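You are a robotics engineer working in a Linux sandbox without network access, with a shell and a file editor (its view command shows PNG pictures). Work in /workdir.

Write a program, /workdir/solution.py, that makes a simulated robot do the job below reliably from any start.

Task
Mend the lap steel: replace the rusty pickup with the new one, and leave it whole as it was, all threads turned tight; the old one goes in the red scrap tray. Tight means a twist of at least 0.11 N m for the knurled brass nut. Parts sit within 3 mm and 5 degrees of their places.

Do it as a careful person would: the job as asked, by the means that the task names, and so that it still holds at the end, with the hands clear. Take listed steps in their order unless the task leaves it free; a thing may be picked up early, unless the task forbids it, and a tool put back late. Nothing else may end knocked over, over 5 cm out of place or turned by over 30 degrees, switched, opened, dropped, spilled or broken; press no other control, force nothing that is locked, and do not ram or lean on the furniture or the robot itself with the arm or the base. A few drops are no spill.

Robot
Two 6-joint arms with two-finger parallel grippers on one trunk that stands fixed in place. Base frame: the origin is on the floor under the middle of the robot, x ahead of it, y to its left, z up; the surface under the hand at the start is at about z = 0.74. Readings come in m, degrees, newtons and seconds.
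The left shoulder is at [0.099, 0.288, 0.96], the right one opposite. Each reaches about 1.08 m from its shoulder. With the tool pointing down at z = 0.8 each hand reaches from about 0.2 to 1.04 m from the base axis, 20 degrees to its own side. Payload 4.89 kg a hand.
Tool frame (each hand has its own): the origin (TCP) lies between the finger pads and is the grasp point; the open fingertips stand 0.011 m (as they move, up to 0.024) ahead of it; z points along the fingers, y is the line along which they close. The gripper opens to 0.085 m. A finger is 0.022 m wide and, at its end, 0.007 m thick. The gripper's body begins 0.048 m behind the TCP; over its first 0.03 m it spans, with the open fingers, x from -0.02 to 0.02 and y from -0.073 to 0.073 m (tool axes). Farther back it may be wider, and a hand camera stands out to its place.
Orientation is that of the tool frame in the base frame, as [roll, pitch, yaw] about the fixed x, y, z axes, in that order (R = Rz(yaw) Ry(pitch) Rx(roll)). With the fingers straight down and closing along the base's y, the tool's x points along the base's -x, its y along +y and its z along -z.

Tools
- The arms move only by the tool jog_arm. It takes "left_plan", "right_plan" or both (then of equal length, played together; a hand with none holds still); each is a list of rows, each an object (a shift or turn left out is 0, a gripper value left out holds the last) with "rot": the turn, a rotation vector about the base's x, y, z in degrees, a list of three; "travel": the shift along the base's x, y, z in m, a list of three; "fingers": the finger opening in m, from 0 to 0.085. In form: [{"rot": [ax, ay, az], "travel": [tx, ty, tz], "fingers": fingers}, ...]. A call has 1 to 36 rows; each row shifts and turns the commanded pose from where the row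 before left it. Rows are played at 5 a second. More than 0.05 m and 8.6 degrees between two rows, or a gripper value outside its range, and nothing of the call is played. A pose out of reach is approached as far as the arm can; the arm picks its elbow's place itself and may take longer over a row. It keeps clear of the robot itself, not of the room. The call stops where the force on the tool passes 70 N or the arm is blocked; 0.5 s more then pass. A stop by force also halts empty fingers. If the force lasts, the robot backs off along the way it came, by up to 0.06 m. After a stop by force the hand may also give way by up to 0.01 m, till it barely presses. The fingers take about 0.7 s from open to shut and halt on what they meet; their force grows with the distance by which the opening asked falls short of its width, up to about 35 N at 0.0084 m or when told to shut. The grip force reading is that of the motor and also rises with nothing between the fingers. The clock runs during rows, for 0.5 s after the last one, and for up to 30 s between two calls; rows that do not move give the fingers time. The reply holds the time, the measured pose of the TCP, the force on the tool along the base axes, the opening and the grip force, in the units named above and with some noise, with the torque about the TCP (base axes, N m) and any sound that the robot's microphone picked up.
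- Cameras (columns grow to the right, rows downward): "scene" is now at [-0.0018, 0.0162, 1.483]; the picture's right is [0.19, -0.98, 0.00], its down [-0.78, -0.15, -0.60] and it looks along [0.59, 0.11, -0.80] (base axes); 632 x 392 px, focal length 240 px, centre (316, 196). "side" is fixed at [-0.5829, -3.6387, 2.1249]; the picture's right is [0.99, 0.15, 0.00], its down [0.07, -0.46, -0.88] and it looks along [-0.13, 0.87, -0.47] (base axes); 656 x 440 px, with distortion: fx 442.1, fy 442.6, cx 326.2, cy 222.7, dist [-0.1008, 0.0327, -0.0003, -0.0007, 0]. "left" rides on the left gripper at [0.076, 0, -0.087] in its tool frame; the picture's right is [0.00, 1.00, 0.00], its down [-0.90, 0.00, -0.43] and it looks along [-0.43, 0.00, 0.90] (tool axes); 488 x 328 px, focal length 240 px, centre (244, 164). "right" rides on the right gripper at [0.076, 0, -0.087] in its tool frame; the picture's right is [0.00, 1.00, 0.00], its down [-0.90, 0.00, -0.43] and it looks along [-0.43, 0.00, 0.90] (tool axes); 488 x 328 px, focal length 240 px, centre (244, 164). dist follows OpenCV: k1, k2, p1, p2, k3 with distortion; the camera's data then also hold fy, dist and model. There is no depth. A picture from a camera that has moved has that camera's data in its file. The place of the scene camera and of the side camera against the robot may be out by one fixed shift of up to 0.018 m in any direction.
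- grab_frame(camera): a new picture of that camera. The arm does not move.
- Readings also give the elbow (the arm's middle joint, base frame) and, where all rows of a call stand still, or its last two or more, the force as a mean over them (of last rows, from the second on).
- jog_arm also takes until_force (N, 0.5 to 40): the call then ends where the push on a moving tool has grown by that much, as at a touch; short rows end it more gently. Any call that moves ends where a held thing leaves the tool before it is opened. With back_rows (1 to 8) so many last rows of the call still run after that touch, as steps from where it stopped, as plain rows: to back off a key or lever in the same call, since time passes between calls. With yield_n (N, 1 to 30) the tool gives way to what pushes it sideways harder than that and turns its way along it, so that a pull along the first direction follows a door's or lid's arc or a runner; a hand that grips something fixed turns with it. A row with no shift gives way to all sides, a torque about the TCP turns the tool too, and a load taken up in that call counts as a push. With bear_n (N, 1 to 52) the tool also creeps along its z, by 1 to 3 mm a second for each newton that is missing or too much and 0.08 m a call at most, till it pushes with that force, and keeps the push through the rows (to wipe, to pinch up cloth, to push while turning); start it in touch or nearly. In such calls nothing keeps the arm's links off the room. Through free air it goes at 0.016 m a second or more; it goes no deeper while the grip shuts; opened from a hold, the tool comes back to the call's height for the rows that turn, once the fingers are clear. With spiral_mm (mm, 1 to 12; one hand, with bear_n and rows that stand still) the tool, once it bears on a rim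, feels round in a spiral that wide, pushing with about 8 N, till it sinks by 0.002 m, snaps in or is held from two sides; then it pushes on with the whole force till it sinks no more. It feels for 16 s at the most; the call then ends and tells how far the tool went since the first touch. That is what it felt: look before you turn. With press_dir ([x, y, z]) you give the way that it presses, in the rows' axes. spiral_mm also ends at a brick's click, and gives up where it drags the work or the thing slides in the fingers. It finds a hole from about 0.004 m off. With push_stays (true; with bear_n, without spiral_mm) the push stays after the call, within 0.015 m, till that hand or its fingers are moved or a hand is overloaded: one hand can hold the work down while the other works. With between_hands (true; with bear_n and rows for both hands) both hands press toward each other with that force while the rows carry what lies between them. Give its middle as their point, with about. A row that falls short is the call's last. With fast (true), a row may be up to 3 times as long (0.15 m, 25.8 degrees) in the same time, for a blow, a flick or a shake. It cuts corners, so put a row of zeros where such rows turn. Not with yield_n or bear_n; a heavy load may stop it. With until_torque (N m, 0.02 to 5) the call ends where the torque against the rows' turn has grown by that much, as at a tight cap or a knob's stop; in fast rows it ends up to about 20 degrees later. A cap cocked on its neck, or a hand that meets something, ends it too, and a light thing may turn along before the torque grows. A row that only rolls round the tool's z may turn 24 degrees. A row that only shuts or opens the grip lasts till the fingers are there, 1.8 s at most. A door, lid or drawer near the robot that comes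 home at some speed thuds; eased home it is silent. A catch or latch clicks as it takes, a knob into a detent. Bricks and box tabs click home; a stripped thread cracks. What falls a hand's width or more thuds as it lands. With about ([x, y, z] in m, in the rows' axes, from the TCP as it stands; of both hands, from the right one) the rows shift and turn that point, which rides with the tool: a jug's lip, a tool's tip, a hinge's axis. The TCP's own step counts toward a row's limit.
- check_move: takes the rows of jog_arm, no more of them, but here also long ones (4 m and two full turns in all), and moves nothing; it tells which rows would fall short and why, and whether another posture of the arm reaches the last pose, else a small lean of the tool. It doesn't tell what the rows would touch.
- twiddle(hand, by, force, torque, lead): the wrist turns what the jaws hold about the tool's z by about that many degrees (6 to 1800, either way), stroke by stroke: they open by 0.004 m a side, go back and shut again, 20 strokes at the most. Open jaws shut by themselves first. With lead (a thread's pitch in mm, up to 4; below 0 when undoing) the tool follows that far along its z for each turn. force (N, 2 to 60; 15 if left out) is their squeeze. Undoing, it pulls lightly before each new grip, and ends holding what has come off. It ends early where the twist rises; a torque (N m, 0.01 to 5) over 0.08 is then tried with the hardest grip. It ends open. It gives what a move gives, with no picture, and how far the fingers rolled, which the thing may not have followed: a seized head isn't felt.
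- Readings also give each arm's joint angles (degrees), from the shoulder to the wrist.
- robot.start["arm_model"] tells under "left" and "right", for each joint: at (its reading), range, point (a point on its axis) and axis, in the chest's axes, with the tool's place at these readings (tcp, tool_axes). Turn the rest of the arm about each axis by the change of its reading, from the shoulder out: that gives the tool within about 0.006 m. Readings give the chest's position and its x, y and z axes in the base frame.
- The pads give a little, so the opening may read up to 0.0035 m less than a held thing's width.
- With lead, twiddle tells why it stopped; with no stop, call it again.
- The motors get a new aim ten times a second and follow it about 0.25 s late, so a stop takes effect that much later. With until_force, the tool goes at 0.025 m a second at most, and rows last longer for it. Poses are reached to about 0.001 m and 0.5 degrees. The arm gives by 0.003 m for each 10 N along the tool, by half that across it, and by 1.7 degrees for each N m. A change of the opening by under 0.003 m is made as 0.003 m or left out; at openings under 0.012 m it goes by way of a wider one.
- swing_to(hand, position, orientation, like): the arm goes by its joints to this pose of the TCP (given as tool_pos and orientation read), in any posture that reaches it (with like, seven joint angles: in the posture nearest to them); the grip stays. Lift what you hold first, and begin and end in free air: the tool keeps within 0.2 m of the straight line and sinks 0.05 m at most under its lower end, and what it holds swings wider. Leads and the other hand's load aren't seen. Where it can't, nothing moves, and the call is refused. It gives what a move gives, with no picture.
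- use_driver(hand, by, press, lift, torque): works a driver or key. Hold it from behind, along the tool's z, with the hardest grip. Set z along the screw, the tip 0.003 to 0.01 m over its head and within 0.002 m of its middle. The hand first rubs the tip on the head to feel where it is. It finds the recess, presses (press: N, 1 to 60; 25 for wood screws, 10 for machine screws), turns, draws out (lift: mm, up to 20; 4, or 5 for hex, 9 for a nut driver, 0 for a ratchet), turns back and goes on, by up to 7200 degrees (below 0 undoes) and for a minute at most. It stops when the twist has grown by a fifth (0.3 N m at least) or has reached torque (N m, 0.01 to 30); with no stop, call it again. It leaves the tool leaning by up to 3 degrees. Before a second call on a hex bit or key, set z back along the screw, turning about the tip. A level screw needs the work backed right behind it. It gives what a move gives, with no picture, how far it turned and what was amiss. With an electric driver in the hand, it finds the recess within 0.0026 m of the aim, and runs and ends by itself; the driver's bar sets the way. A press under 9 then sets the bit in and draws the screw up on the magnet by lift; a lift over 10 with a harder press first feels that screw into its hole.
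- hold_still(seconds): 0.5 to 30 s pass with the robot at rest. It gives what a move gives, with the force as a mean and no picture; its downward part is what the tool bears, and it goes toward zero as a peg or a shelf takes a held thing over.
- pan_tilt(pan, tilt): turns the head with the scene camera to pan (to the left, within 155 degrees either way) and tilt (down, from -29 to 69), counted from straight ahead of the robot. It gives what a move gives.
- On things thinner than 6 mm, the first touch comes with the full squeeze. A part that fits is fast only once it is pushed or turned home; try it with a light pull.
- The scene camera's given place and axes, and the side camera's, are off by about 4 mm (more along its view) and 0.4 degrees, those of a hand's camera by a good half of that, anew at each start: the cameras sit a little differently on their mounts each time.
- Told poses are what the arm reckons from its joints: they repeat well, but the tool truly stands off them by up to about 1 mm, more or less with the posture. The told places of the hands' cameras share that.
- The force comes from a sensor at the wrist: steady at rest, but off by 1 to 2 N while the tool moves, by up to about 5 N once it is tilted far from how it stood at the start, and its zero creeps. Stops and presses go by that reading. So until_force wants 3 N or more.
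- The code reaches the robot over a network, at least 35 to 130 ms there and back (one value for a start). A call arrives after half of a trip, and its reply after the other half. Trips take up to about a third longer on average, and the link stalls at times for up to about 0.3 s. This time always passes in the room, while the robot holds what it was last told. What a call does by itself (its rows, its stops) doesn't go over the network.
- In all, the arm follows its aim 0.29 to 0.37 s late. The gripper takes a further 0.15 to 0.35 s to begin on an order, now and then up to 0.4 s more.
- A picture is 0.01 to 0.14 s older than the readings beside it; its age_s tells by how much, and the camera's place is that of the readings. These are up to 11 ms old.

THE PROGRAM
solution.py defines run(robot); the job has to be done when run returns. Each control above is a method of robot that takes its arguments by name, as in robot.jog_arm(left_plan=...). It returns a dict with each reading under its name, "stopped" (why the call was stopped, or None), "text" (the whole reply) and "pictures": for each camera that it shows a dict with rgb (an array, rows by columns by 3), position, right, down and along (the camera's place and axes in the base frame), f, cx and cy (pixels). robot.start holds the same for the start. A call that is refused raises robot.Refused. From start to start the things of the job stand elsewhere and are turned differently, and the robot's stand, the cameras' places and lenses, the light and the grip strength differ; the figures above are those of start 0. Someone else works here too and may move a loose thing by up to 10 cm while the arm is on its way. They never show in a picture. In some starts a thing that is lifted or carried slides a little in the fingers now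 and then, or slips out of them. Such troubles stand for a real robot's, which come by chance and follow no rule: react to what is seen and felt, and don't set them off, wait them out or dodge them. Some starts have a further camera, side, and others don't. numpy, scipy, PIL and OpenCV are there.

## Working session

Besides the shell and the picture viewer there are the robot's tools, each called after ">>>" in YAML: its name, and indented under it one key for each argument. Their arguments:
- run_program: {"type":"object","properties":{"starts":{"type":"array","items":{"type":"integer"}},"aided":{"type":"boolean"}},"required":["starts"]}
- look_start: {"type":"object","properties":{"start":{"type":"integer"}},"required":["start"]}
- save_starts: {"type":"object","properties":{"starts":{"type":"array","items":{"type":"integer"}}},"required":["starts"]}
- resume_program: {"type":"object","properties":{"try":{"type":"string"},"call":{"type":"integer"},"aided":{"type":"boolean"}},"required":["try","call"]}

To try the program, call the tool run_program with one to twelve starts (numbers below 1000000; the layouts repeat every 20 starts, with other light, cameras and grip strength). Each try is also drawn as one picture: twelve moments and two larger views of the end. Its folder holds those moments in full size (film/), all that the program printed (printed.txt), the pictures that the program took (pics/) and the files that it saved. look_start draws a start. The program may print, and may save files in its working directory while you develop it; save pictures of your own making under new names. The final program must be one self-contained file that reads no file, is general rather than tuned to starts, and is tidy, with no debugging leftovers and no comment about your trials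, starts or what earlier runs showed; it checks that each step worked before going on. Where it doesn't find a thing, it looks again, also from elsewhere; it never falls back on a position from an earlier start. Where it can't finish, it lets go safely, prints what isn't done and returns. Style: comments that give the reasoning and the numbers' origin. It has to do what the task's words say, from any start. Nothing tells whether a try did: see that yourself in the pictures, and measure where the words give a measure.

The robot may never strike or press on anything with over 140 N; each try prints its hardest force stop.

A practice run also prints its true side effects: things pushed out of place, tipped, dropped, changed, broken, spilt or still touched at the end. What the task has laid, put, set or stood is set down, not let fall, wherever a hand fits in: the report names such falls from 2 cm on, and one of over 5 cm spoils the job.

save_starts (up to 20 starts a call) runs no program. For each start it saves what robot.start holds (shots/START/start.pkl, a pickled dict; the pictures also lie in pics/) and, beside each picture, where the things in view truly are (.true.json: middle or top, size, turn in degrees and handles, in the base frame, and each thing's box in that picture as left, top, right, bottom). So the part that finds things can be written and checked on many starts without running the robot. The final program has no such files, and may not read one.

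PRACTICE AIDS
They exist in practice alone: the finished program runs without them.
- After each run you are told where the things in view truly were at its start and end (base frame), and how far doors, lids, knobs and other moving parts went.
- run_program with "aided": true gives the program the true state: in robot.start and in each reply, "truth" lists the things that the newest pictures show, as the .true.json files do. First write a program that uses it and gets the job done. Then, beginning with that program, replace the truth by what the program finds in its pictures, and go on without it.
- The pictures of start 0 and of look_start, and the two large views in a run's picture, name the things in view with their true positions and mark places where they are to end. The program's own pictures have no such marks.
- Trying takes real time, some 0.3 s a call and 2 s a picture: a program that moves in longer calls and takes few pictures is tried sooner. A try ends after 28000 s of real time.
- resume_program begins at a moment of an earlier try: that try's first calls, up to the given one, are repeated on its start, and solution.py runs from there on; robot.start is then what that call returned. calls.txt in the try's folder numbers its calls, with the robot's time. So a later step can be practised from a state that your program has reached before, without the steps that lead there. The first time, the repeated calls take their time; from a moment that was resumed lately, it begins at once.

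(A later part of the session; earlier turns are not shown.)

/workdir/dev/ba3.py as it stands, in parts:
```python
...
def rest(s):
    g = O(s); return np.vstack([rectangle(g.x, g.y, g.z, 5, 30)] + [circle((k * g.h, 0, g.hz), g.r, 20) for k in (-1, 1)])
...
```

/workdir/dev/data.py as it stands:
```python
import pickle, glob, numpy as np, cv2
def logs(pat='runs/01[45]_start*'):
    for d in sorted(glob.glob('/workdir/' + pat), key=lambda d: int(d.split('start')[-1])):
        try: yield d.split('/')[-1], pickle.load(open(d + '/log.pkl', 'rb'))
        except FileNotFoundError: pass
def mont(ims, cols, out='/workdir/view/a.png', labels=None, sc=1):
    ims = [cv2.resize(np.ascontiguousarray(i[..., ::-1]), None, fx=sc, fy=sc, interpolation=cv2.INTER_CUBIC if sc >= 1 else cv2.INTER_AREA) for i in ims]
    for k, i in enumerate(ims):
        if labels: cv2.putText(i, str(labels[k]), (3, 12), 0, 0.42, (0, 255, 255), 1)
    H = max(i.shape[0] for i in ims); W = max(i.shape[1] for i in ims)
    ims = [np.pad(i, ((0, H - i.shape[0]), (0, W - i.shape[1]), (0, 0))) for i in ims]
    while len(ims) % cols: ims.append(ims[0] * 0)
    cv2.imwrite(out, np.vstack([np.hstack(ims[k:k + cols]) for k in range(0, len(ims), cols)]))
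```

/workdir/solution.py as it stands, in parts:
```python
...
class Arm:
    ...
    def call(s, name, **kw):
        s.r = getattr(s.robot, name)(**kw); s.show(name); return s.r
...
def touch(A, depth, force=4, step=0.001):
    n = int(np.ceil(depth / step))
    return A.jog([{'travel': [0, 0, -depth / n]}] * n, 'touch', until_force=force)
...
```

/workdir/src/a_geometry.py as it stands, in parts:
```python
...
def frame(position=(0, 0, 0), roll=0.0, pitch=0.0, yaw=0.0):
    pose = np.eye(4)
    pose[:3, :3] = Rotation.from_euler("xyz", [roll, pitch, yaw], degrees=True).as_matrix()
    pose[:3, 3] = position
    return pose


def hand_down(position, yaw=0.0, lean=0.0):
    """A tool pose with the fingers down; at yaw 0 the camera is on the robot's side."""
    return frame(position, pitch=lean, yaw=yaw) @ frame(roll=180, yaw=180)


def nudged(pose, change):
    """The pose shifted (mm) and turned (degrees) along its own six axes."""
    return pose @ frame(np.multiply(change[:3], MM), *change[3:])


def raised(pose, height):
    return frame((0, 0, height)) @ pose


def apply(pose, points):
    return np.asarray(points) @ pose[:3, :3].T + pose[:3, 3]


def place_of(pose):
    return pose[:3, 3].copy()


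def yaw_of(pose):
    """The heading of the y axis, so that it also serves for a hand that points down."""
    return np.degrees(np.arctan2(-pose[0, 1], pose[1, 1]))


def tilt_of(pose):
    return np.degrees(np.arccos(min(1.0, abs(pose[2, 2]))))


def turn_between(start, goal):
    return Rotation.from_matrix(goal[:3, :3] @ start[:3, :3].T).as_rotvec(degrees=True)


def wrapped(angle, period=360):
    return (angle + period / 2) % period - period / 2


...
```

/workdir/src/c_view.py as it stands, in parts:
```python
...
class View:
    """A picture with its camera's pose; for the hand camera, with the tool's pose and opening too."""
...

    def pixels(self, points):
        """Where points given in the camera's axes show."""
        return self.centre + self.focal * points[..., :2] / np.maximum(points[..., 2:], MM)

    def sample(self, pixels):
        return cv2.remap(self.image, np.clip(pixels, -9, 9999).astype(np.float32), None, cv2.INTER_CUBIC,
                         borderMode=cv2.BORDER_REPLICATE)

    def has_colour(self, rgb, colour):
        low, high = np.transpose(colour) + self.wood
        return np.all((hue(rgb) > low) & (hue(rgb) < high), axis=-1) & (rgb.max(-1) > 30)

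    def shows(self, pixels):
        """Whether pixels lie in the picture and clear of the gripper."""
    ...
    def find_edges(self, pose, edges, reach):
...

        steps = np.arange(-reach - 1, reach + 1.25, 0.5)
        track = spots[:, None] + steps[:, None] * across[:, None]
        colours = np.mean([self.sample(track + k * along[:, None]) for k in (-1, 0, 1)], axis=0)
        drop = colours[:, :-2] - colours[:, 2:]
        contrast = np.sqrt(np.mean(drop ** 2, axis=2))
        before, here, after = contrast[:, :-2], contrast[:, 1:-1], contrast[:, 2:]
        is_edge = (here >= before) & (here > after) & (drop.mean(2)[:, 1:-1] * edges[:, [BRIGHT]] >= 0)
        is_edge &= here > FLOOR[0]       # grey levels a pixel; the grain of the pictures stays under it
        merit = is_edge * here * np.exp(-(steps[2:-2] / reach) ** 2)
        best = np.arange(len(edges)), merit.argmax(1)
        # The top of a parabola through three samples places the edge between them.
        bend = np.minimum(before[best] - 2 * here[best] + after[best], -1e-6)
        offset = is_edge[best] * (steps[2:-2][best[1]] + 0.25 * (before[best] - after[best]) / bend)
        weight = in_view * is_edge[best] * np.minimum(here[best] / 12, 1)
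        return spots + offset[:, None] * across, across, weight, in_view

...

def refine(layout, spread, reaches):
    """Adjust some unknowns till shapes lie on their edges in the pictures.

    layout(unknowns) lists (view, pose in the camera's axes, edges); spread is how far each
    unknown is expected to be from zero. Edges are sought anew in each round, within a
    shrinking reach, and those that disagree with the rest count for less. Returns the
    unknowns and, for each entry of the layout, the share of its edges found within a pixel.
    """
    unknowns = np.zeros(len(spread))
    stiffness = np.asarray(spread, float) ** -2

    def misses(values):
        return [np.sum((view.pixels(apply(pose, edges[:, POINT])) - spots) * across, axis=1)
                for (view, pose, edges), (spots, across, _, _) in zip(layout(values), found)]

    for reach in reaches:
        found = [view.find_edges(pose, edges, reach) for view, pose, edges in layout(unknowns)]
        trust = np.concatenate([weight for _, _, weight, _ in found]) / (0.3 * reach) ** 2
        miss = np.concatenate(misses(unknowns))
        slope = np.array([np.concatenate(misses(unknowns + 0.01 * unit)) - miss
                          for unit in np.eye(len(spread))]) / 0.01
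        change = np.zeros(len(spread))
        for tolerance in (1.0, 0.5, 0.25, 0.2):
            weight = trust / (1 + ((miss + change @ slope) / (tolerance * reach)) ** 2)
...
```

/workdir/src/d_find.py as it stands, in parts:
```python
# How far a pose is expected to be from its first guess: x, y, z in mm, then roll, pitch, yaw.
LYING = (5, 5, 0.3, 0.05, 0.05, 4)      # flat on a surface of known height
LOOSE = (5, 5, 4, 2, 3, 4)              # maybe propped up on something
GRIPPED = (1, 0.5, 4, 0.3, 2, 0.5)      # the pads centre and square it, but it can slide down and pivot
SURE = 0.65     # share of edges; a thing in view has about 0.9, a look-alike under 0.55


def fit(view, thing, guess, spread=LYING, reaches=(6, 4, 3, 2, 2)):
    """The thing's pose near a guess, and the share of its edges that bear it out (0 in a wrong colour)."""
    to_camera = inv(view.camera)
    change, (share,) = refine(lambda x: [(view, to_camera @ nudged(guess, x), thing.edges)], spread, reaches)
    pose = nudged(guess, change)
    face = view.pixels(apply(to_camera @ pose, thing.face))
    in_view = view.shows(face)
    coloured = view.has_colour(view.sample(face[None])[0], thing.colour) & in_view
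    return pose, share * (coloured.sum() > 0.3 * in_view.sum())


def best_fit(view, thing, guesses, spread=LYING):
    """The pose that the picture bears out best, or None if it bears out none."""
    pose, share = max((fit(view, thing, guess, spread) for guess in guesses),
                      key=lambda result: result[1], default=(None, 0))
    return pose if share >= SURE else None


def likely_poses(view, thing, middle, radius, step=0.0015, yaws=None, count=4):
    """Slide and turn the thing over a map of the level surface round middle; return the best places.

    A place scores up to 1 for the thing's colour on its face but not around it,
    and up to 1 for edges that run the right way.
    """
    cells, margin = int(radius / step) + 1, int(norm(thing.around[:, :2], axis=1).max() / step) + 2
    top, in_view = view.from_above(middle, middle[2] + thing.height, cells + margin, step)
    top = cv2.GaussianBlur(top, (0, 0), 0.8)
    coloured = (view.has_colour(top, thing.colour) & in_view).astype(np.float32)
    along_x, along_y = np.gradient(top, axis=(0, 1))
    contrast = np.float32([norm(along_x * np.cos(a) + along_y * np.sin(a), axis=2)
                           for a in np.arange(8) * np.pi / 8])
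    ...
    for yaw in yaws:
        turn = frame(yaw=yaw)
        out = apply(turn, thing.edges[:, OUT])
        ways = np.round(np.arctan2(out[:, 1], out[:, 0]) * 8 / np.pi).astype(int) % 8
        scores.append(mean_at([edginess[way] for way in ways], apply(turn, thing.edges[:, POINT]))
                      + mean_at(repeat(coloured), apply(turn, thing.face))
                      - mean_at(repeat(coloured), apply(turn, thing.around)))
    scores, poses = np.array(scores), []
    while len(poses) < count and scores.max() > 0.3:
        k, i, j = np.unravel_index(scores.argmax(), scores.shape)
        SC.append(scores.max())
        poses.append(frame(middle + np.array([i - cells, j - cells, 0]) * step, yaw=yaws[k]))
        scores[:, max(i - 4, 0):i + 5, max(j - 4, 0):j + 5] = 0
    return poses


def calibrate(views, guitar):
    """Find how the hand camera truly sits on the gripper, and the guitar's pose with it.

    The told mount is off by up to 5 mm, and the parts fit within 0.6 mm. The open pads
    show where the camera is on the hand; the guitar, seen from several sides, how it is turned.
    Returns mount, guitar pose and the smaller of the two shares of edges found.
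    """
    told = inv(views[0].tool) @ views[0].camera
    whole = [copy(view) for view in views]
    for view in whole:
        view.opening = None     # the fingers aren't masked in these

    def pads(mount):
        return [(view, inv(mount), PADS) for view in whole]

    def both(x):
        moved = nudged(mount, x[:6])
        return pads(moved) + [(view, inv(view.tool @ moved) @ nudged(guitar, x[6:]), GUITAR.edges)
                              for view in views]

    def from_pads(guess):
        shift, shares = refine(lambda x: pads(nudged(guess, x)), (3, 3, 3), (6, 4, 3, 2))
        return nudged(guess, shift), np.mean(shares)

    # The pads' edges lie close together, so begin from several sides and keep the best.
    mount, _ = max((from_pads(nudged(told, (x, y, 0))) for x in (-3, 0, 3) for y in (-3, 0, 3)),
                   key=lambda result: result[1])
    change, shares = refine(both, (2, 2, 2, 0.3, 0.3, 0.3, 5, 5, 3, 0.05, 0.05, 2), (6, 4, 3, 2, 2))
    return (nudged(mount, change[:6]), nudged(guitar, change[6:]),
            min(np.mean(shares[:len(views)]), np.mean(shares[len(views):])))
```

```bash
cd /workdir; ls runs/015_start15; for k in spiral "^turn" "^pull"; do echo == $k; grep -h "$k" runs/01[45]_start*/{out,printed}.txt 2>/dev/null | cut -c1-420 | awk 'NR<=3'; grep -h "$k" runs/01[45]_start*/{out,printed}.txt 2>/dev/null | wc -l; done; grep -h twiddle runs/015_start15/out.txt | cut -c1-400; grep -h "left the tool" runs/01[45]_start*/*.txt | cut -c1-350; cd dev; python -c "
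from data import *
for n,L in list(logs())[:6]: print([e['width'] for e in L if e['tag'].startswith(('calib','above'))])"; cat ../runs/015_start15/calls.txt | sed -n '20,24p' | cut -c1-200
```

```text
calls.txt
film
film.png
log.pkl
out.txt
pics
printed.txt
solution.py
== spiral
spiral t=326.7 p=[0.5712, 0.0506, 0.8159] o=[-179.1, 0.2, -179.4] F=[-2.7, -2.3, 5.1] T=[-0.07, 0.01, 0.0] w=0.022 g=31.0 ['the left tool went since the first touch: [-0.0035, 0.001, -0.001]']
spiral t=299.4 p=[0.6247, 0.0495, 0.8025] o=[179.9, -0.2, 179.9] F=[-0.6, 0.2, 2.3] T=[-0.04, -0.14, 0.03] w=0.0341 g=39.8 ['the left tool went since the first touch: [-0.0024, -0.0002, -0.0097]', 'stopped in row 5 (left hand): it sank and bears again, or is held from two sides; the commanded pose is now the measured one']
spiral t=327.1 p=[0.6239, 0.05, 0.8177] o=[179.5, 0.0, -179.0] F=[-1.2, 0.3, 2.3] T=[0.05, -0.08, -0.1] w=0.0221 g=39.4 ['the left tool went since the first touch: [-0.001, -0.0004, -0.0001]', 'stopped in row 5 (left hand): it sank and bears again, or is held from two sides; the commanded pose is now the measured one']
16
== ^turn
turn t=348.8 p=[0.5142, 0.0503, 0.8326] o=[179.9, 0.5, -0.3] F=[-6.3, 0.5, 3.9] T=[-0.03, 0.19, 0.03] w=0.0193 g=30.6 []
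turn t=355.3 p=[0.5668, 0.0501, 0.8326] o=[179.9, -0.4, -0.3] F=[2.8, -0.5, 0.7] T=[-0.02, -0.15, 0.02] w=0.0187 g=39.6 []
turn t=350.3 p=[0.6146, 0.0501, 0.833] o=[-179.8, 0.4, -0.1] F=[-8.0, -1.1, 3.7] T=[-0.05, 0.24, 0.03] w=0.02 g=34.5 []
18
== ^pull
pull t=350.7 p=[0.5142, 0.0503, 0.8326] o=[-180.0, 0.5, -0.3] F=[-3.4, 0.2, 0.7] T=[-0.08, 0.05, 0.04] w=0.0193 g=30.2 ['stopped in row 7 (le']
pull t=357.0 p=[0.5668, 0.0501, 0.8326] o=[180.0, -0.4, -0.3] F=[-0.7, 0.6, 1.2] T=[-0.05, -0.14, -0.01] w=0.0187 g=39.1 ['stopped in row 6 (le']
pull t=352.4 p=[0.6146, 0.05, 0.833] o=[-179.7, 0.5, -0.4] F=[-0.4, 0.0, 0.2] T=[-0.01, -0.01, 0.02] w=0.02 g=35.4 ['stopped in row 7 (le']
18
twiddle t=88.1 p=[0.5169, 0.0497, 0.8308] o=[180.0, -0.9, -49.9] F=[0.0, -0.2, -0.2] T=[0.02, 0.0, -0.02] w=0.0296 g=0.0 ['fingers rolled: -850.0', 'strokes: 6']
twiddle t=163.8 p=[0.5164, 0.0491, 0.8341] o=[-179.0, -0.6, -50.1] F=[-0.5, 0.5, -0.3] T=[-0.05, -0.06, 0.02] w=0.03 g=0.1 ['fingers rolled: -900.0', 'strokes: 6']
twiddle t=209.3 p=[0.5163, 0.0498, 0.8402] o=[-179.2, 0.1, -60.3] F=[0.6, 0.0, -1.0] T=[-0.01, 0.12, -0.01] w=0.0199 g=40.3 ['fingers rolled: -530.0', 'strokes: 4', 'stopped: it has come off its thread and is still held']
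twiddle t=402.3 p=[0.5167, 0.0499, 0.831] o=[-180.0, -0.1, 0.1] F=[0.3, 0.6, -0.7] T=[-0.05, 0.05, 0.02] w=0.0308 g=0.1 ['fingers rolled: 900.0', 'strokes: 6']
twiddle t=463.9 p=[0.5167, 0.05, 0.8291] o=[179.3, -0.6, 0.3] F=[-0.3, -0.1, -0.7] T=[0.04, -0.03, 0.02] w=0.0304 g=0.2 ['fingers rolled: 900.0', 'strokes: 6']
twiddle t=488.5 p=[0.5158, 0.0501, 0.829] o=[179.1, 0.1, 62.8] F=[0.7, 0.6, -0.3] T=[-0.06, 0.11, 0.01] w=0.0296 g=0.1 ['fingers rolled: 130.0', 'strokes: 3', 'stopped: the twist at the wrist rose to the torque asked for']
move t=329.3 p=[0.4058, 0.15, 0.7824] o=[179.6, -0.1, 179.6] F=[-0.4, 0.2, -0.8] T=[-0.02, -0.06, 0.01] w=0.0 g=29.6 ['stopped in row 4 (left hand): the held thing left the tool; the commanded pose is now the measured one']
move t=250.8 p=[0.6245, 0.0497, 0.8163] o=[179.5, 0.0, -179.6] F=[-0.1, 0.5, -0.5] T=[-0.08, -0.01, -0.02] w=0.0 g=28.3 ['stopped in row 4 (left hand): the held thing left the tool; the commanded pose is now the measured one']
[0.0851, 0.0851, 0.0851, 0.0851, 0.0851, 0.0848, 0.0851, 0.0851, 0.0851, 0.0851]
[0.0852, 0.0852, 0.0852, 0.0852, 0.0852, 0.0852, 0.0847, 0.0852, 0.0852, 0.0852, 0.0852]
[0.0851, 0.0851, 0.0851, 0.0851, 0.0851, 0.0851, 0.0851, 0.0851, 0.0851, 0.0847]
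[0.0851, 0.0851, 0.0851, 0.0851, 0.0851, 0.0851, 0.0851, 0.0851, 0.0851, 0.0851, 0.0847]
[0.0852, 0.0852, 0.0852, 0.0852, 0.0852, 0.0852, 0.0852, 0.0852, 0.0852, 0.0848, 0.0852]
[0.0851, 0.0851, 0.0851, 0.0851, 0.0851, 0.0851, 0.0851, 0.0851, 0.0851, 0.0851]
20 209.3 s grab_frame
21 210.8 s jog_arm
22 210.9 s grab_frame
23 211.8 s jog_arm
24 212.0 s grab_frame
```

```bash
cd /workdir; python -c "
import pickle,numpy as np
s=pickle.load(open('shots/0/start.pkl','rb'))
m=s['arm_model']['left']
print(m if not isinstance(m,dict) else '\n'.join(f'{k}: {v}' for k,v in m.items()))
print([k for k in s])
for k in range(20):
    s=pickle.load(open(f'shots/{k}/start.pkl','rb')); print(s['left_tool_pos'],s['right_tool_pos'],s['left_joint angles'][::6],s['head pan, tilt'],s['chest position'])
" | cut -c1-900; grep -h "joint" runs/0{0,1}*_start0/printed.txt | head -5 | cut -c1-250
```

```text
at: [-16.52, 6.33, 0.0, 106.19, 112.6, 90.0, -16.51]
range: [[-170.0, 170.0], [-95.0, 112.0], [0.0, 0.0], [2.0, 164.0], [-66.0, 273.0], [-170.0, 170.0], [-175.0, 175.0]]
point: [[0.06, 0.42, 0.0], [0.0992, 0.2877, 0.0], [0.0992, 0.2877, 0.0], [0.1069, 0.4266, 0.4224], [0.4541, 0.5296, 0.2722], [0.4902, 0.4078, 0.2722], [0.5862, 0.4363, 0.1724]]
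axis: [[0.0, 0.0, -1.0], [-0.2843, 0.9587, 0.0], [0.0, 0.0, 0.0], [-0.2843, 0.9587, 0.0], [0.2843, -0.9587, 0.0], [0.9587, 0.2843, 0.0013], [-0.0012, -0.0004, 1.0]]
slides: [False, False, False, False, False, False, False]
tcp: [0.5864, 0.4363, 0.0303]
tool_axes: [[-1.0, -0.0002, -0.0012], [-0.0002, 1.0, 0.0004], [0.0012, 0.0004, -1.0]]
['stopped', 'text', 'time', 'left_tool_pos', 'left_orientation', 'left_ft_force', 'left_wrist_torque', 'left_width', 'left_gripper_force', 'left_joint angles', 'left_elbow', 'right_tool_pos', 'right_orientation', 'right_ft_force', 'right_wrist_torque', 'right_width', 'right_gripper_force', 'right_joint angles', 'right_elbow', 'chest position', 'chest axes', 'head pan, tilt', 'pictures', 'arm_model']
[0.5865, 0.4364, 0.9903] [0.5522, -0.0951, 1.0619] [-16.5, -16.5] [10.9, 52.9] [-0.0002, -0.0001, 0.9599]
[0.5963, 0.2897, 0.9902] [0.5382, -0.1555, 1.0691] [-0.4, -0.4] [3.9, 56.5] [0.0001, -0.0002, 0.9601]
[0.5256, 0.3261, 1.0057] [0.5342, -0.1698, 1.0316] [-5.0, -4.9] [7.7, 50.9] [0.0, -0.0, 0.96]
[0.5965, 0.3606, 1.0258] [0.5381, -0.1578, 1.0754] [-8.1, -8.1] [9.6, 47.6] [0.0, -0.0, 0.96]
[0.5695, 0.3795, 1.0154] [0.587, -0.1307, 1.0251] [-10.6, -10.7] [8.7, 48.6] [-0.0001, -0.0, 0.96]
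[0.6281, 0.4071, 1.0548] [0.5923, -0.1331, 1.0009] [-12.4, -12.3] [3.4, 55.8] [-0.0002, -0.0002, 0.96]
[0.6939, 0.4142, 0.9975] [0.556, -0.212, 1.0883] [-11.7, -11.7] [27.8, 42.6] [-0.0001, -0.0, 0.9601]
[0.5946, 0.3795, 1.0053] [0.6559, -0.2345, 1.0828] [-10.1, -10.0] [7.2, 51.0] [-0.0001, -0.0, 0.9599]
[0.4825, 0.346, 1.0831] [0.5295, -0.1848, 1.0351] [-8.4, -8.4] [7.7, 52.9] [-0.0, -0.0001, 0.96]
[0.4539, 0.3287, 1.0769] [0.5465, -0.125, 1.0038] [-6.3, -6.3] [7.8, 51.2] [0.0001, -0.0001, 0.9602]
[0.488, 0.3634, 1.0238] [0.5785, -0.1531, 1.0373] [-10.5, -10.5] [17.8, 51.3] [0.0, 0.0, 0.9599]
[0.7058, 0.3814, 0.9989] [0.5949, -0.1308, 1.0493] [-8.5, -8.5] [7.1, 51.6] [0.0, -0.0001, 0.96]
[0.549, 0.3927, 1.042] [0.546, -0.1263, 1.0719] [-12.7, -12.7] [4.9, 54.9] [0.0001, 0.0, 0.9601]
[0.5418, 0.5723, 1.0709] [0.5556, -0.0758, 1.0723] [-32.9, -32.9] [8.9, 56.4] [0.0001, 0.0, 0.9601]
[0.6689, 0.4012, 1.0694] [0.539, -0.1536, 1.0952] [-10.9, -11.0] [12.0, 49.9] [-0.0, 0.0001, 0.96]
[0.7053, 0.3721, 1.002] [0.554, -0.0856, 1.0715] [-7.7, -7.7] [6.5, 54.0] [-0.0001, -0.0, 0.9601]
[0.6693, 0.3606, 1.0236] [0.5555, -0.0755, 1.0231] [-7.1, -7.1] [15.5, 51.4] [0.0001, 0.0, 0.9601]
[0.5918, 0.3575, 0.99] [0.5464, -0.1229, 1.0613] [-7.8, -7.8] [9.8, 50.7] [-0.0001, 0.0001, 0.9598]
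[0.5354, 0.346, 1.0619] [0.7049, -0.2428, 0.9997] [-7.3, -7.3] [2.8, 49.8] [0.0002, 0.0002, 0.9601]
[0.478, 0.293, 1.0934] [0.5544, -0.078, 1.0923] [-0.9, -0.9] [8.6, 56.9] [-0.0, -0.0001, 0.96]
move t=1.5 p=[0.5997, -0.0799, 1.0806] o=[179.8, 25.0, 179.9] F=[-0.9, -0.4, 1.2] T=[0.08, -0.03, -0.02] w=0.0853 g=0.0 stop=None pics=[] ["right joints allow a turn about the tool's z of: [150.0, -190.0]"]
move t=3.0 p=[0.6599, -0.0203, 1.0797] o=[-179.7, 25.0, -179.9] F=[-1.2, -0.8, 1.1] T=[0.09, -0.08, 0.0] w=0.0853 g=0.1 stop=None pics=[] ["right joints allow a turn about the tool's z of: [150.0, -200.0]"]
move t=4.7 p=[0.6797, -0.1504, 1.08] o=[179.9, 24.9, 179.9] F=[-0.6, -0.3, 1.6] T=[0.06, 0.03, -0.03] w=0.0853 g=0.1 stop=None pics=[] ["right joints allow a turn about the tool's z of: [160.0, -180.0]"]
move t=6.4 p=[0.6402, -0.0188, 0.9692] o=[-179.9, 25.0, 179.9] F=[-0.5, -0.8, 1.1] T=[0.14, 0.01, 0.02] w=0.0853 g=0.1 stop=None pics=[] ["right joints allow a turn about the tool's z of: [150.0, -200.0]"]
move t=7.8 p=[0.6503, -0.1504, 0.9702] o=[179.8, 25.1, -179.6] F=[-0.4, -0.6, 1.3] T=[0.08, 0.03, 0.01] w=0.0853 g=0.0 stop=None pics=[] ["right joints allow a turn about the tool's z of: [160.0, -180.0]"]
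```

```bash
cd /workdir/src && python - <<'E'
p='c_view.py'; s=open(p).read()
s=s.replace("here > FLOOR[0] ","here > 2.5 ")
s=s.replace('''    def pixels(self''','''    def unmasked(self):
        """The same view with the gripper not left out: for the pads, and for what is between them."""
        view = copy(self)
        view.opening = None
        return view

    def pixels(self''')
open(p,'w').write(s)
p='d_find.py'; s=open(p).read()
a=s.index('# How far a pose'); b=s.index('def likely_poses')
s=s[:a]+'''# How far a pose is expected to be from its first guess: x, y, z in mm, then roll, pitch, yaw.
LYING = (5, 5, 0.3, 0.02, 0.02, 4)      # flat on a surface of known height
LEVEL = (5, 5, 4, 0.02, 0.02, 4)        # flat, at a height not so well known
GRIPPED = (1, 0.5, 4, 0.02, 0.02, 0.5)  # centred and squared by the pads, but free to slide down
ASKEW = (3, 3, 4, 1, 5, 2)              # propped up on something, or pivoted in the fingers
SURE = 0.62     # share of edges; a thing in view has about 0.9, a look-alike 0.55 or less


def fit(view, thing, guess, spread):
    """The thing's pose near a guess, and the share of its edges that bear it out (0 in a wrong colour)."""
    to_camera = inv(view.camera)
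    change, (share,) = refine(lambda x: [(view, to_camera @ nudged(guess, x), thing.edges)], spread)
    pose = nudged(guess, change)
    face = view.pixels(apply(to_camera @ pose, thing.face))
    in_view = view.shows(face)
    coloured = view.has_colour(view.sample(face[None])[0], thing.colour) & in_view
    return pose, share * (coloured.sum() > 0.25 * in_view.sum())


def best_of(results):
    return max(results, key=lambda result: result[1], default=(None, 0))


def best_fit(view, thing, guesses, spread):
    """The pose that the picture bears out best, or None if it bears out none."""
    pose, share = best_of(fit(view, thing, guess, spread) for guess in guesses)
    if 0 < share < 0.8 and thing in (REST, OLD, NEW):
        # One picture tells a tilt only to about 2 degrees, so a long part
        # counts as tilted only where that fits clearly better.
        tilted, its_share = best_of(fit(view, thing, nudged(pose, (0, 0, lift, 0, pitch)), ASKEW)
                                    for pitch in (-12, -6, 6, 12) for lift in (0, 5))
        if tilt_of(inv(pose) @ tilted) > 3 and its_share > share + 0.12:
            pose, share = tilted, its_share
    return pose if share >= SURE else None


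'''+s[b:]
s=s.replace("def likely_poses(view, thing, middle, radius, step=0.0015, yaws=None, count=4):","def likely_poses(view, thing, middle, radius, step=0.002, yaws=None, least=0.5):")
s=s.replace("len(poses) < count and scores.max() > 0.3","len(poses) < 4 and scores.max() > least").replace("        SC.append(scores.max())\n","")
s=s.replace('''    whole = [copy(view) for view in views]
    for view in whole:
        view.opening = None     # the fingers aren't masked in these
''','''    whole = [view.unmasked() for view in views]
''').replace(", (6, 4, 3, 2))",")").replace(", (6, 4, 3, 2, 2))",")")
s=s.replace('''    mount, _ = max((from_pads(nudged(told, (x, y, 0))) for x in (-3, 0, 3) for y in (-3, 0, 3)),
                   key=lambda result: result[1])
''','''    mount, _ = best_of(from_pads(nudged(told, (x, y, 0))) for x in (-3, 0, 3) for y in (-3, 0, 3))
''')
open(p,'w').write(s)
p='c_view.py'; s=open(p).read()
s=s.replace("def refine(layout, spread, reaches):","def refine(layout, spread):").replace("for reach in reaches:","for reach in (6, 4, 3, 2, 2):")
open(p,'w').write(s)
E
cat > e_arm.py <<'E'
# ---------------------------------------------------------------------------
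# The arm
# ---------------------------------------------------------------------------

WIDE = 0.085    # the gripper's full opening


class Arm:
    def __init__(self, robot, side):
        self.robot, self.side, self.reply = robot, side, robot.start

    def reading(self, name):
        return self.reply[f"{self.side}_{name}"]

    @property
    def pose(self):
        return frame(self.reading("tool_pos"), *self.reading("orientation"))

    @property
    def opening(self):
        return self.reading("width")

    def jog(self, rows, **options):
        """Play rows, 36 to a call. Returns why they were stopped, or None."""
        for first in range(0, len(rows), 36):
            self.reply = self.robot.jog_arm(**{f"{self.side}_plan": rows[first:first + 36]}, **options)
            if self.reply["stopped"]:
                return self.reply["stopped"]
        return None

    def move(self, goal, fingers=None, step=0.04, **options):
        """Go straight to a pose, by at most step a row."""
        start = self.pose
        spin = wrapped(yaw_of(goal) - yaw_of(start))
        if abs(self.reading("joint angles")[-1] + spin) > 180:
            spin -= np.copysign(360, spin)      # the wrist ends at 175 degrees: go the other way round
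        lean = turn_between(frame(yaw=spin) @ start, goal)
        shift = place_of(goal) - place_of(start)
        count = int(max(norm(shift) / step, (abs(spin) + norm(lean)) / 8)) + 1
        shares = np.linspace(0, 1, count + 1)[:, None]
        turned = (Rotation.from_rotvec(shares * lean, degrees=True)
                  * Rotation.from_rotvec(shares * [0, 0, spin], degrees=True))
        turns = (turned[1:] * turned[:-1].inv()).as_rotvec(degrees=True)
        shifts = np.diff(np.round(shares * shift, 4), axis=0)     # rows count in tenths of a mm
        rows = [{"travel": s.tolist(), "rot": t.tolist()} for s, t in zip(shifts, turns)]
        if fingers is not None:
            rows[0]["fingers"] = float(fingers)
        return self.jog(rows, **options)

    def move_exactly(self, goal):
        """Move, then make up what is missing; the arm aims in steps of 1 mm and half a degree."""
        self.move(goal)
        for _ in range(2):
            shift = np.round(place_of(goal) - place_of(self.pose), 3)
            turn = np.round(2 * turn_between(self.pose, goal)) / 2
            if not shift.any() and not turn.any():
                break
            self.move(frame(place_of(self.pose) + shift, *turn) @ frame(-place_of(self.pose)) @ self.pose)

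    def touch_down(self, depth):
        """Sink by up to depth, at 5 mm a second, till something bears. Returns whether it did."""
        return self.move(raised(self.pose, -depth), step=MM, until_force=4) is not None

    def grip(self, opening):
        self.jog([{"fingers": float(opening)}])

    def wait(self, seconds):
        self.reply = self.robot.hold_still(seconds=seconds)

    def twiddle(self, **options):
        self.reply = self.robot.twiddle(hand=self.side, **options)
        return self.reply["stopped"]

    def twist(self, count):
        """The torque about the vertical as a mean of some readings; a single one scatters by 0.04 N m."""
        readings = []
        for _ in range(count):
            self.wait(0.5)
            readings.append(self.reading("wrist_torque")[2])
        return np.mean(readings)


E
cat > f_job.py <<'E'
# ---------------------------------------------------------------------------
# The job
# ---------------------------------------------------------------------------

TABLE = 0.74        # as told; the guitar's measured pose takes over once it is known
# Heights of the TCP over the table:
OVERHEAD = 0.32     # fingertips clear of the upright leaflet (0.27)
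SURVEY = 0.22       # the hand camera takes in about 0.25 x 0.5 m of the table
CARRY = 0.12        # a held pickup passes 12 mm over the nut, the guitar's highest point
STUD_TOP = 0.006    # the nut stands this far over its seat before it takes the thread
PITCH = 1.0         # mm a turn
TIGHT = 0.11        # N m, from the task
TWIST_AIM = 0.19    # well over TIGHT, and under the 0.3 at which the pads slip on the knurl
TRIES = 5


class GiveUp(Exception):
    """A step can't be done."""


class Setback(Exception):
    """A step went wrong in a way that a fresh look and another try can mend."""


class Job:
    def __init__(self, robot):
        self.robot = robot
        self.arm = Arm(robot, "left")
        self.table = TABLE
        self.mount = None       # the hand camera in the tool's frame, once calibrated
        self.places = {}        # each thing's pose when it was last seen
        self.held = None
        self.grip = None        # the held part's pose in the tool's frame

    # ----- where things are

    @property
    def bench(self):
        """A frame under the pocket, square to the guitar, with x away from the robot."""
        guitar = self.places[GUITAR]
        return frame(place_of(guitar), yaw=wrapped(yaw_of(guitar), 180))

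    def seat_of(self, part):
        return frame(apply(self.places[GUITAR], part.seat), yaw=yaw_of(self.bench))

    def clearance(self, points, but):
        """How near some points come, seen from above, to any known thing but one."""
        gaps = [np.inf]
        for thing, pose in self.places.items():
            if thing is not but:
                hull = cv2.convexHull(thing.outline.astype(np.float32))
                gaps += [-cv2.pointPolygonTest(hull, tuple(point[:2] / MM), True) * MM
                         for point in apply(inv(pose), points)]
        return min(gaps)

    # ----- getting about

    def rise(self, height):
        missing = self.table + height - self.arm.pose[2, 3]
        if missing > 2 * MM:
            self.arm.move(raised(self.arm.pose, missing))
            self.check_held()

    def go_over(self, place, height, yaw=0.0):
        """Up, across and down again, never slantwise; an empty hand opens on the way."""
        self.rise(max(height, CARRY))
        goal = hand_down((*place[:2], self.table + height), yaw)
        drop = self.arm.pose[2, 3] - goal[2, 3]
        if drop < 5 * MM:
            drop = 0
        stopped = self.arm.move(raised(goal, drop), fingers=None if self.held else WIDE)
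        if drop and not stopped:
            stopped = self.arm.move(goal, step=0.02)
        self.check_held()
        if stopped or norm(place_of(self.arm.pose) - place_of(goal)) > 0.01:
            raise Setback(f"the hand didn't get there ({stopped})")

    def ease_to(self, goal, fingers=None):
        """Move among the things slowly, stopping at any touch."""
        stopped = self.arm.move(goal, fingers, step=0.004, until_force=6)
        self.check_held()
        if stopped:
            raise Setback("the hand met something on its way")

    # ----- looking

    def look(self):
        picture = self.robot.grab_frame(camera="left")["pictures"]["left"]
        return View(picture, self.arm.pose, self.arm.opening, self.mount)

    def overview(self):
        return View(self.robot.grab_frame(camera="scene")["pictures"]["scene"])

    def overviews(self):
        """Pictures of the head camera: as it stands, then turned to other sides."""
        yield self.overview()
        for pan in (0, 30, -30):
            self.robot.pan_tilt(pan=pan, tilt=50)
            yield self.overview()

    def follow(self, thing, view):
        """Whether the thing shows within 2 cm of its last place; that place is brought up to date."""
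        last = self.places.get(thing)
        if last is None:
            return False
        yaws = yaw_of(last) + np.arange(-12, 13, 2) if thing.period else None
        guesses = [last, *likely_poses(view, thing, place_of(last), 0.02, 1.5 * MM, yaws)]
        return self.note(thing, best_fit(view, thing, guesses, LYING))

    def spot(self, thing, view):
        """Whether the thing shows anywhere under the hand: on the table or, if a part, on the guitar."""
        if self.follow(thing, view):
            return True
        levels = [0] if thing.seat is None else [0, BODY_TOP, REST.seat[2], NUT.seat[2]]
        middle = apply(view.tool, (0.02, 0, 0))[:2]
        guesses = [pose for level in levels
                   for pose in likely_poses(view, thing, np.r_[middle, self.table + level], 0.18)]
        return self.note(thing, best_fit(view, thing, guesses, LEVEL))

    def note(self, thing, pose):
        if pose is not None:
            self.places[thing] = pose
        return pose is not None

    def lookouts(self, thing):
        """Where to look from: its last place, where the head camera sees its like, then all over the bench."""
        if thing in self.places:
            last = self.places[thing]
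            if thing.seat is not None:
                yield place_of(last), CARRY + 0.02, self.grip_yaw(thing)
            yield place_of(last), SURVEY, yaw_of(self.bench)
        for pose in likely_poses(self.overview(), thing, place_of(self.bench), 0.4, 3 * MM, least=1.25)[:1]:
            yield place_of(pose), SURVEY, yaw_of(self.bench)
        for x, y in ((-0.15, 0.05), (-0.02, 0), (-0.02, 0.25), (-0.22, 0.25), (-0.25, -0.05), (-0.15, -0.25)):
            yield apply(self.bench, (x, y, 0)), SURVEY, yaw_of(self.bench)

    def find(self, thing):
        for place, height, yaw in self.lookouts(thing):
            self.go_over(place, height, yaw)
            if self.spot(thing, self.look()):
                return self.places[thing]
        raise GiveUp(f"the {thing.name} is nowhere to be seen")

    def take_stock(self):
        """Find the guitar and calibrate the hand camera on it; see that all else is there."""
        # The right hand isn't needed. It waits high up on its own side, out of the way and the view.
        idle = Arm(self.robot, "right")
        idle.move(hand_down((*place_of(idle.pose)[:2], TABLE + 0.36)))
        idle.move(hand_down((0.42, -0.48, TABLE + 0.36)))
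        for view in self.overviews():
            # The search takes in all that the hand can reach; a true guitar scores about 0.9.
            rough = likely_poses(view, GUITAR, np.array([0.6, 0.1, TABLE]), 0.5, 6 * MM, least=0.7)
            if rough and self.measure_guitar(rough[0]):
                break
        else:
            raise GiveUp("the lap steel is nowhere to be seen")
        self.find(TRAY)
        self.find(NEW)

    def measure_guitar(self, rough):
        self.rise(OVERHEAD)
        self.go_over(place_of(rough) - [0.02, 0, 0], SURVEY, wrapped(yaw_of(rough), 180))
        views = [self.look()]
        guesses = likely_poses(views[0], GUITAR, place_of(rough), 0.12, yaws=yaw_of(rough) + np.arange(-20, 21, 2))
        if not self.note(GUITAR, best_fit(views[0], GUITAR, guesses, LEVEL)):
            return False
        # Seen from opposite sides, a shift of the camera on the hand shows twice as large.
        for y, yaw in ((0.02, 80), (-0.02, -80), (0, 0)):
            self.go_over(apply(self.bench, (0, y, 0)), CARRY, yaw_of(self.bench) + yaw)
            views.append(self.look())
        mount, guitar, share = calibrate(views, self.places[GUITAR])
        if share >= 0.8:
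            self.mount, self.places[GUITAR], self.table = mount, guitar, guitar[2, 3]
        return share >= 0.8

    def watch_guitar(self):
        """Measure the guitar afresh from over its pocket: it lies loose, and work on it can shift it."""
        for height in (CARRY, SURVEY, CARRY):
            self.go_over(place_of(self.bench), height, yaw_of(self.bench))
            view = self.look()
            if self.spot(GUITAR, view) and height == CARRY:
                return view
        raise GiveUp("the lap steel is out of sight")

    def is_seated(self, part):
        """Whether the part shows at its seat, within 2.5 mm and 4 degrees (the task allows 3 and 5)."""
        view = self.watch_guitar()
        seat = self.seat_of(part)
        if part is NUT:     # from over the pocket the camera looks straight down on it and can't tell its height
            self.go_over(place_of(seat), CARRY, yaw_of(seat))
            view = self.look()
        pose = best_fit(view, part, [raised(seat, lift) for lift in (0, 0.004, 0.008)], LEVEL)
        return (self.note(part, pose) and norm(place_of(pose) - place_of(seat)) < 0.0025
                and norm(turn_between(seat, pose)) < 4)

    def is_scrapped(self, part):
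        tray = self.find(TRAY)
        x, y, z = abs(apply(inv(tray), place_of(self.find(part))))
        return x < TRAY.length / 2 - 0.015 and y < TRAY.width / 2 - 0.015 and z < TRAY_FLOOR + 0.008

    # ----- holding

    def check_held(self):
        # The pads give by up to 3.5 mm; any narrower and the part is gone.
        if self.held and self.arm.opening < self.held.width - 0.005:
            part, self.held = self.held, None
            self.places[part][:2, 3] = self.arm.pose[:2, 3]     # the search begins under the hand
            self.arm.wait(1)
            raise Setback(f"the {part.name} slipped out of the fingers")

    def watch_held(self, view):
        """Measure how the part sits in the fingers now. Returns whether it could be made out."""
        guesses = [raised(view.tool @ self.grip, -slide) for slide in (0, 0.003, 0.006, -0.003)]
        pose = best_fit(view.unmasked(), self.held, guesses, GRIPPED)
        if pose is not None:
            self.grip = inv(view.tool) @ pose
        return pose is not None

    def grip_yaw(self, part):
        """Across a long part; for the nut, the least turn that leaves the fingers room."""
        pose = self.places[part]
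        if part.period:
            return wrapped(yaw_of(pose), 180)
        if pose[2, 3] > self.table + BODY_TOP / 2:
            return yaw_of(self.bench)

        def room(yaw):
            fingers = apply(frame(place_of(pose), yaw=yaw), [(0, y, 0) for y in (-0.04, -0.02, 0.02, 0.04)])
            return min(self.clearance(fingers, but=part), 0.02)

        return max((0, 30, -30, 60, -60, 90), key=room)

    def grasp_pose(self, part):
        return hand_down(place_of(self.places[part]) + [0, 0, part.hold], self.grip_yaw(part))

    def pick(self, part):
        self.find(part)
        # Look again from just over it: it may have been moved while the hand was on its way.
        self.go_over(place_of(self.places[part]), CARRY, self.grip_yaw(part))
        self.ease_to(raised(self.grasp_pose(part), 0.025), fingers=part.width + 0.014)
        if not self.follow(part, self.look()):
            raise Setback(f"the {part.name} is no longer where it was")
        # A long part's yaw is known but for a half turn: keep the hand's side.
        yaw = yaw_of(self.arm.pose) + wrapped(self.grip_yaw(part) - yaw_of(self.arm.pose), 180)
        grasp = hand_down(place_of(self.grasp_pose(part)), yaw)
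        self.arm.move_exactly(raised(grasp, 0.025))
        self.ease_to(raised(self.arm.pose, -0.025))
        if part is NUT and norm((place_of(grasp) - place_of(self.seat_of(NUT)))[:2]) < 0.003:
            self.unscrew()
        self.arm.grip(0)
        if abs(self.arm.opening - part.width) > 0.004:
            self.arm.grip(part.width + 0.014)
            raise Setback(f"the fingers missed the {part.name}")
        self.held, self.grip = part, inv(hand_down((0, 0, part.hold)))
        # Slowly at first, so that a part that binds doesn't take the guitar up with it.
        self.ease_to(raised(self.arm.pose, 0.016))

    def release(self):
        part, self.held = self.held, None
        self.places[part] = self.arm.pose @ self.grip
        self.arm.grip(part.width + 0.012)
        self.arm.move(raised(self.arm.pose, 0.025), step=0.01)

    def lower_to(self, goal, hover):
        """Bring the held part to hover over a pose and let it down till it bears.

        Returns how far over that pose it then stands.
        """
        self.ease_to(raised(goal, hover) @ inv(self.grip))
        self.watch_held(self.look())
        self.arm.move_exactly(raised(goal, hover) @ inv(self.grip))
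        self.check_held()
        touched = self.arm.touch_down(hover + 0.006)
        self.check_held()
        if not touched:
            raise Setback(f"nothing bears the {self.held.name} there")
        return self.height_over(goal)

    def height_over(self, goal):
        """How far the held part's higher end stands over a pose."""
        self.watch_held(self.look())
        ends = [(s * self.held.length / 2, 0, 0) for s in (-1, 1)]
        return apply(inv(goal) @ self.arm.pose @ self.grip, ends)[:, 2].max()

    # ----- putting down

    def free_spot(self, part):
        """A bare piece of table in front of the guitar, with room for the fingers all round."""
        view = self.overview()
        x, y = np.meshgrid(np.linspace(-1, 1, 31) * (part.length / 2 + 0.02), np.linspace(-0.05, 0.05, 21))
        patch = np.c_[x.ravel(), y.ravel(), np.zeros(x.size)]

        def merit(spot):
            pixels = view.pixels(apply(inv(view.camera) @ spot, patch))
            bare = np.mean(view.has_colour(view.sample(pixels[None])[0], WOOD) & view.shows(pixels))
            return min(bare, 0.9) + 5 * min(self.clearance([place_of(spot)], but=part), 0.085)

        # The nearest of those that are good enough wins.
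        spot = max((self.bench @ frame((-0.18, y, 0)) for y in (0, -0.1, 0.1, -0.2, 0.2)), key=merit)
        if merit(spot) < 1:
            raise Setback("no bare table in sight")
        return spot

    def park(self, part):
        self.rise(CARRY)
        spot = self.free_spot(part)
        self.go_over(place_of(spot), CARRY, yaw_of(spot))
        self.watch_held(self.look())
        if self.lower_to(spot, 0.012) > 0.006:
            raise Setback("something lies in the way on the table")
        self.release()

    def scrap(self, part):
        tray = self.find(TRAY)
        floor = frame((*tray[:2, 3], self.table + TRAY_FLOOR), yaw=wrapped(yaw_of(tray) + 90, 180))
        self.go_over(place_of(floor), CARRY, yaw_of(floor))
        self.watch_held(self.look())
        if self.lower_to(floor, TRAY.height + 0.005) > 0.006:
            raise Setback("the pickup came down on the tray's rim")
        self.release()
        if not self.is_scrapped(part):
            raise Setback("the pickup isn't in the tray")

    def seat(self, part):
        """Put the pickup into its pocket, or the rest onto its two posts."""
        self.watch_held(self.watch_guitar())
        seat = self.seat_of(part)
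        # A part that misses stands at least 5 mm high, on the pocket's rim or on a post. Only then is it
        # felt in: the spiral would drag the whole guitar along by a part that is home already.
        if self.lower_to(seat, 0.017) > 0.004:
            self.arm.jog([{}] * 5, bear_n=5, spiral_mm=3)
            self.check_held()
            if self.height_over(seat) > 0.004:
                raise Setback(f"the {part.name} didn't go home")
        self.release()
        if not self.is_seated(part):
            raise Setback(f"the {part.name} doesn't sit in its place")

    # ----- the nut

    def unscrew(self):
        """Six turns of thread; a call does about two and a half, and ends holding the nut once it is off."""
        for _ in range(6):
            self.arm.twiddle(by=-1800, force=25, torque=0.4, lead=-PITCH)
            if self.arm.opening < NUT.width + 0.002:
                return
        raise Setback("the nut didn't come off")

    def screw_on(self, part):
        self.watch_held(self.watch_guitar())
        seat = self.seat_of(part)
        self.go_over(place_of(seat), CARRY, yaw_of(seat))
        self.lower_to(raised(seat, STUD_TOP), 0.009)
        # Half a turn under a light push starts the thread; it has taken if it withstands a pull.
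        self.arm.jog([{"rot": [0, 0, -20]}] * 9, bear_n=3)
        self.check_held()
        holds = self.arm.move(raised(self.arm.pose, 0.005), step=0.5 * MM, until_force=5)
        self.check_held()
        if not holds:
            raise Setback("the nut didn't take the thread")
        self.held, self.places[part] = None, raised(seat, STUD_TOP)
        self.regrip_nut(STUD_TOP, 0)
        if not any(self.arm.twiddle(by=1800, force=15, torque=0.08, lead=PITCH) for _ in range(5)):
            raise Setback("the nut turns without getting firm")
        if not self.is_seated(part):
            raise Setback("the nut is firm before it is down")

    def regrip_nut(self, height, yaw):
        """Stand the open fingers round the nut, on the stud's axis."""
        self.arm.grip(NUT.width + 0.014)
        grasp = hand_down(place_of(self.seat_of(NUT)) + [0, 0, height + NUT.hold], yaw_of(self.bench) + yaw)
        self.arm.move(raised(self.arm.pose, grasp[2, 3] + 0.015 - self.arm.pose[2, 3]), step=0.01)
        self.arm.move_exactly(raised(grasp, 0.015))
        self.ease_to(raised(self.arm.pose, -0.015))

    def tighten(self):
        """Turn on in small steps, reading the twist: it grows by about 0.01 N m a degree."""
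        self.watch_guitar()
        self.go_over(place_of(self.seat_of(NUT)), CARRY, yaw_of(self.bench))
        self.regrip_nut(0, 30)
        zero = self.arm.twist(4)
        self.arm.grip(0)
        twist = 0
        for _ in range(30):
            self.arm.jog([{"rot": [0, 0, -3]}])
            twist = self.arm.twist(3) - zero
            if twist > TWIST_AIM:
                twist = self.arm.twist(8) - zero     # not on the strength of a lucky reading
                if twist > TWIST_AIM - 0.01:
                    break
        else:
            twist = self.arm.twist(8) - zero
        self.arm.grip(NUT.width + 0.014)
        if twist < TIGHT + 0.03:
            raise Setback(f"the nut took a twist of only {twist:.2f} N m")
        print(f"The nut took a twist of {twist:.2f} N m.")

    # ----- the steps

    def bring(self, part, put_down):
        if not self.held:
            self.pick(part)
        put_down(part)

    def take_off(self, part, put_down):
        if part not in self.places:
            self.watch_guitar()
            self.places[part] = self.seat_of(part)      # where to look for it first
        self.bring(part, put_down)

    def inspect(self):
        if not self.is_scrapped(OLD):
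            self.bring(OLD, self.scrap)
        for part in (REST, NUT):
            if not self.is_seated(part):
                raise Setback(f"the {part.name} doesn't show in its place")

    def steps(self):
        return [("find the lap steel, the new pickup and the tray", self.take_stock),
                ("take the nut off", lambda: self.take_off(NUT, self.park)),
                ("take the hand rest off", lambda: self.take_off(REST, self.park)),
                ("put the rusty pickup in the scrap tray", lambda: self.take_off(OLD, self.scrap)),
                ("fit the new pickup", lambda: self.bring(NEW, self.seat)),
                ("put the hand rest back", lambda: self.bring(REST, self.seat)),
                ("run the nut down", lambda: self.bring(NUT, self.screw_on)),
                ("tighten the nut", self.tighten),
                ("check the whole", self.inspect)]

    def attempt(self, name, step):
        for _ in range(TRIES):
            try:
                return step()
            except (Setback, self.robot.Refused) as trouble:
                print(f"Setback in '{name}': {trouble}.")
        raise GiveUp(f"{TRIES} tries came to nothing")

    def withdraw(self):
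        """Set down what is still held, on bare table if there is any, and lift the hand clear."""
        with suppress(Setback, self.robot.Refused):
            if self.held:
                self.park(self.held)
        with suppress(Setback, self.robot.Refused):
            if self.held:
                self.arm.touch_down(self.arm.pose[2, 3] - self.table)
                self.release()
            self.arm.grip(min(self.arm.opening + 0.012, WIDE))
            self.rise(SURVEY)


def run(robot):
    job = Job(robot)
    to_do = job.steps()
    try:
        while to_do:
            job.attempt(*to_do[0])
            to_do.pop(0)
        print("The lap steel is mended, and the rusty pickup lies in the scrap tray.")
    except GiveUp as reason:
        print(f"Stopped: {reason}. Not done: {'; '.join(name for name, _ in to_do)}.")
    finally:
        job.withdraw()
E
cat > 0_head.py <<'E'
"""Mend the lap steel: swap its rusty pickup for the new one.

The pickup lies in a pocket under a hand rest. The rest sits on two posts and is held by one
knurled nut. So nut and rest come off and wait on the table, the pickups are swapped, and rest
and nut go back on. The left hand does all of it.

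The head camera only tells roughly where to go. Each pose that is acted on comes from fitting
the thing's edges to a fresh picture of the hand camera, and each part is let down by touch.
"""
E
cat > ../dev/debug.py <<'E'


# ======== development wrappers (not part of the final program) ========
import pickle as _pk, traceback as _tb, builtins as _b
_LOG, _OUT = [], []
def _p(*a): _OUT.append(' '.join(str(x) for x in a))
def _ps(T): return f"{np.round(T[:3, 3] * 1000, 1).tolist()} yaw {yaw_of(T):.1f} tilt {tilt_of(T):.1f}"
def print(*a): _b.print(*a); _p('PRINT', *a)
class _Spy:
    def __init__(s, r): s._r = r; s.start = r.start; s.Refused = r.Refused
    def __getattr__(s, n):
        def f(**kw):
            r = getattr(s._r, n)(**kw); _N[0] += 1
            if n == 'grab_frame': _LOG.append(dict(n=_N[0], cam=kw['camera'], pic=r['pictures'][kw['camera']], truth=r.get('truth')))
            elif 'left_tool_pos' in r:
                g = lambda k: r['left_' + k]
                _p(f"#{_N[0]} {n} {({k: v for k, v in kw.items() if 'plan' not in k and k != 'hand'}) or ''} t={r['time']} p={g('tool_pos')} o={g('orientation')} F={g('ft_force')} T={g('wrist_torque')} w={g('width')} g={g('gripper_force')}", r.get('fingers rolled', ''), (r['stopped'] or '')[:90], [l for l in r['text'].split('\n') if 'sound' in l or 'heard' in l] or '')
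            return r
        return f
_N = [0]
_look = Job.look
def look(s):
    v = _look(s); _LOG[-1].update(tool=v.tool, opening=v.opening, mount=s.mount, held=s.held and s.held.name, grip=s.grip, places={k.name: p.copy() for k, p in s.places.items()}); _p(f'#{_N[0]} look'); return v
Job.look = look
_bf = best_fit
def best_fit(view, thing, guesses, spread):
    p = _bf(view, thing, guesses, spread)
    q = best_of(fit(view, thing, g, spread) for g in ([p] if p is not None else guesses))[1]
    _p('   FIT', thing.name, {LYING: 'lying', LEVEL: 'level', GRIPPED: 'gripped'}[spread], f'q={q:.2f}', None if p is None else _ps(p), '| hand ' + _ps(inv(view.tool) @ p) if p is not None and spread == GRIPPED else '')
    return p
def _wrap(name):
    f = getattr(Job, name)
    def g(s, *a):
        _p('>>', name, *[x.name if isinstance(x, Thing) else _ps(x) if isinstance(x, np.ndarray) else x for x in a if not callable(x)])
        r = f(s, *a)
        if r is not None: _p('<<', name, _ps(r) if isinstance(r, np.ndarray) else r)
        return r
    setattr(Job, name, g)
for _n in 'attempt pick lower_to height_over free_spot is_seated is_scrapped release measure_guitar'.split(): _wrap(_n)
_run = run
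def run(robot):
    try: _run(_Spy(robot))
    except Exception: print(_tb.format_exc())
    finally:
        open('out.txt', 'w').write('\n'.join(_OUT) + '\n'); _pk.dump(_LOG, open('log.pkl', 'wb'))
E
cat > ../build.sh <<'E'
#!/bin/sh
cd /workdir; cat src/[0a-f]_*.py > solution.py
[ "$1" = dbg ] && cat dev/debug.py $2 >> solution.py
python -c "import solution"; rm -rf __pycache__; wc -l solution.py
E
chmod +x ../build.sh; ../build.sh dbg; df -h /workdir | tail -1
```

```text
1056 solution.py
/dev/vda        252G  2.4G   79G   3% /
```

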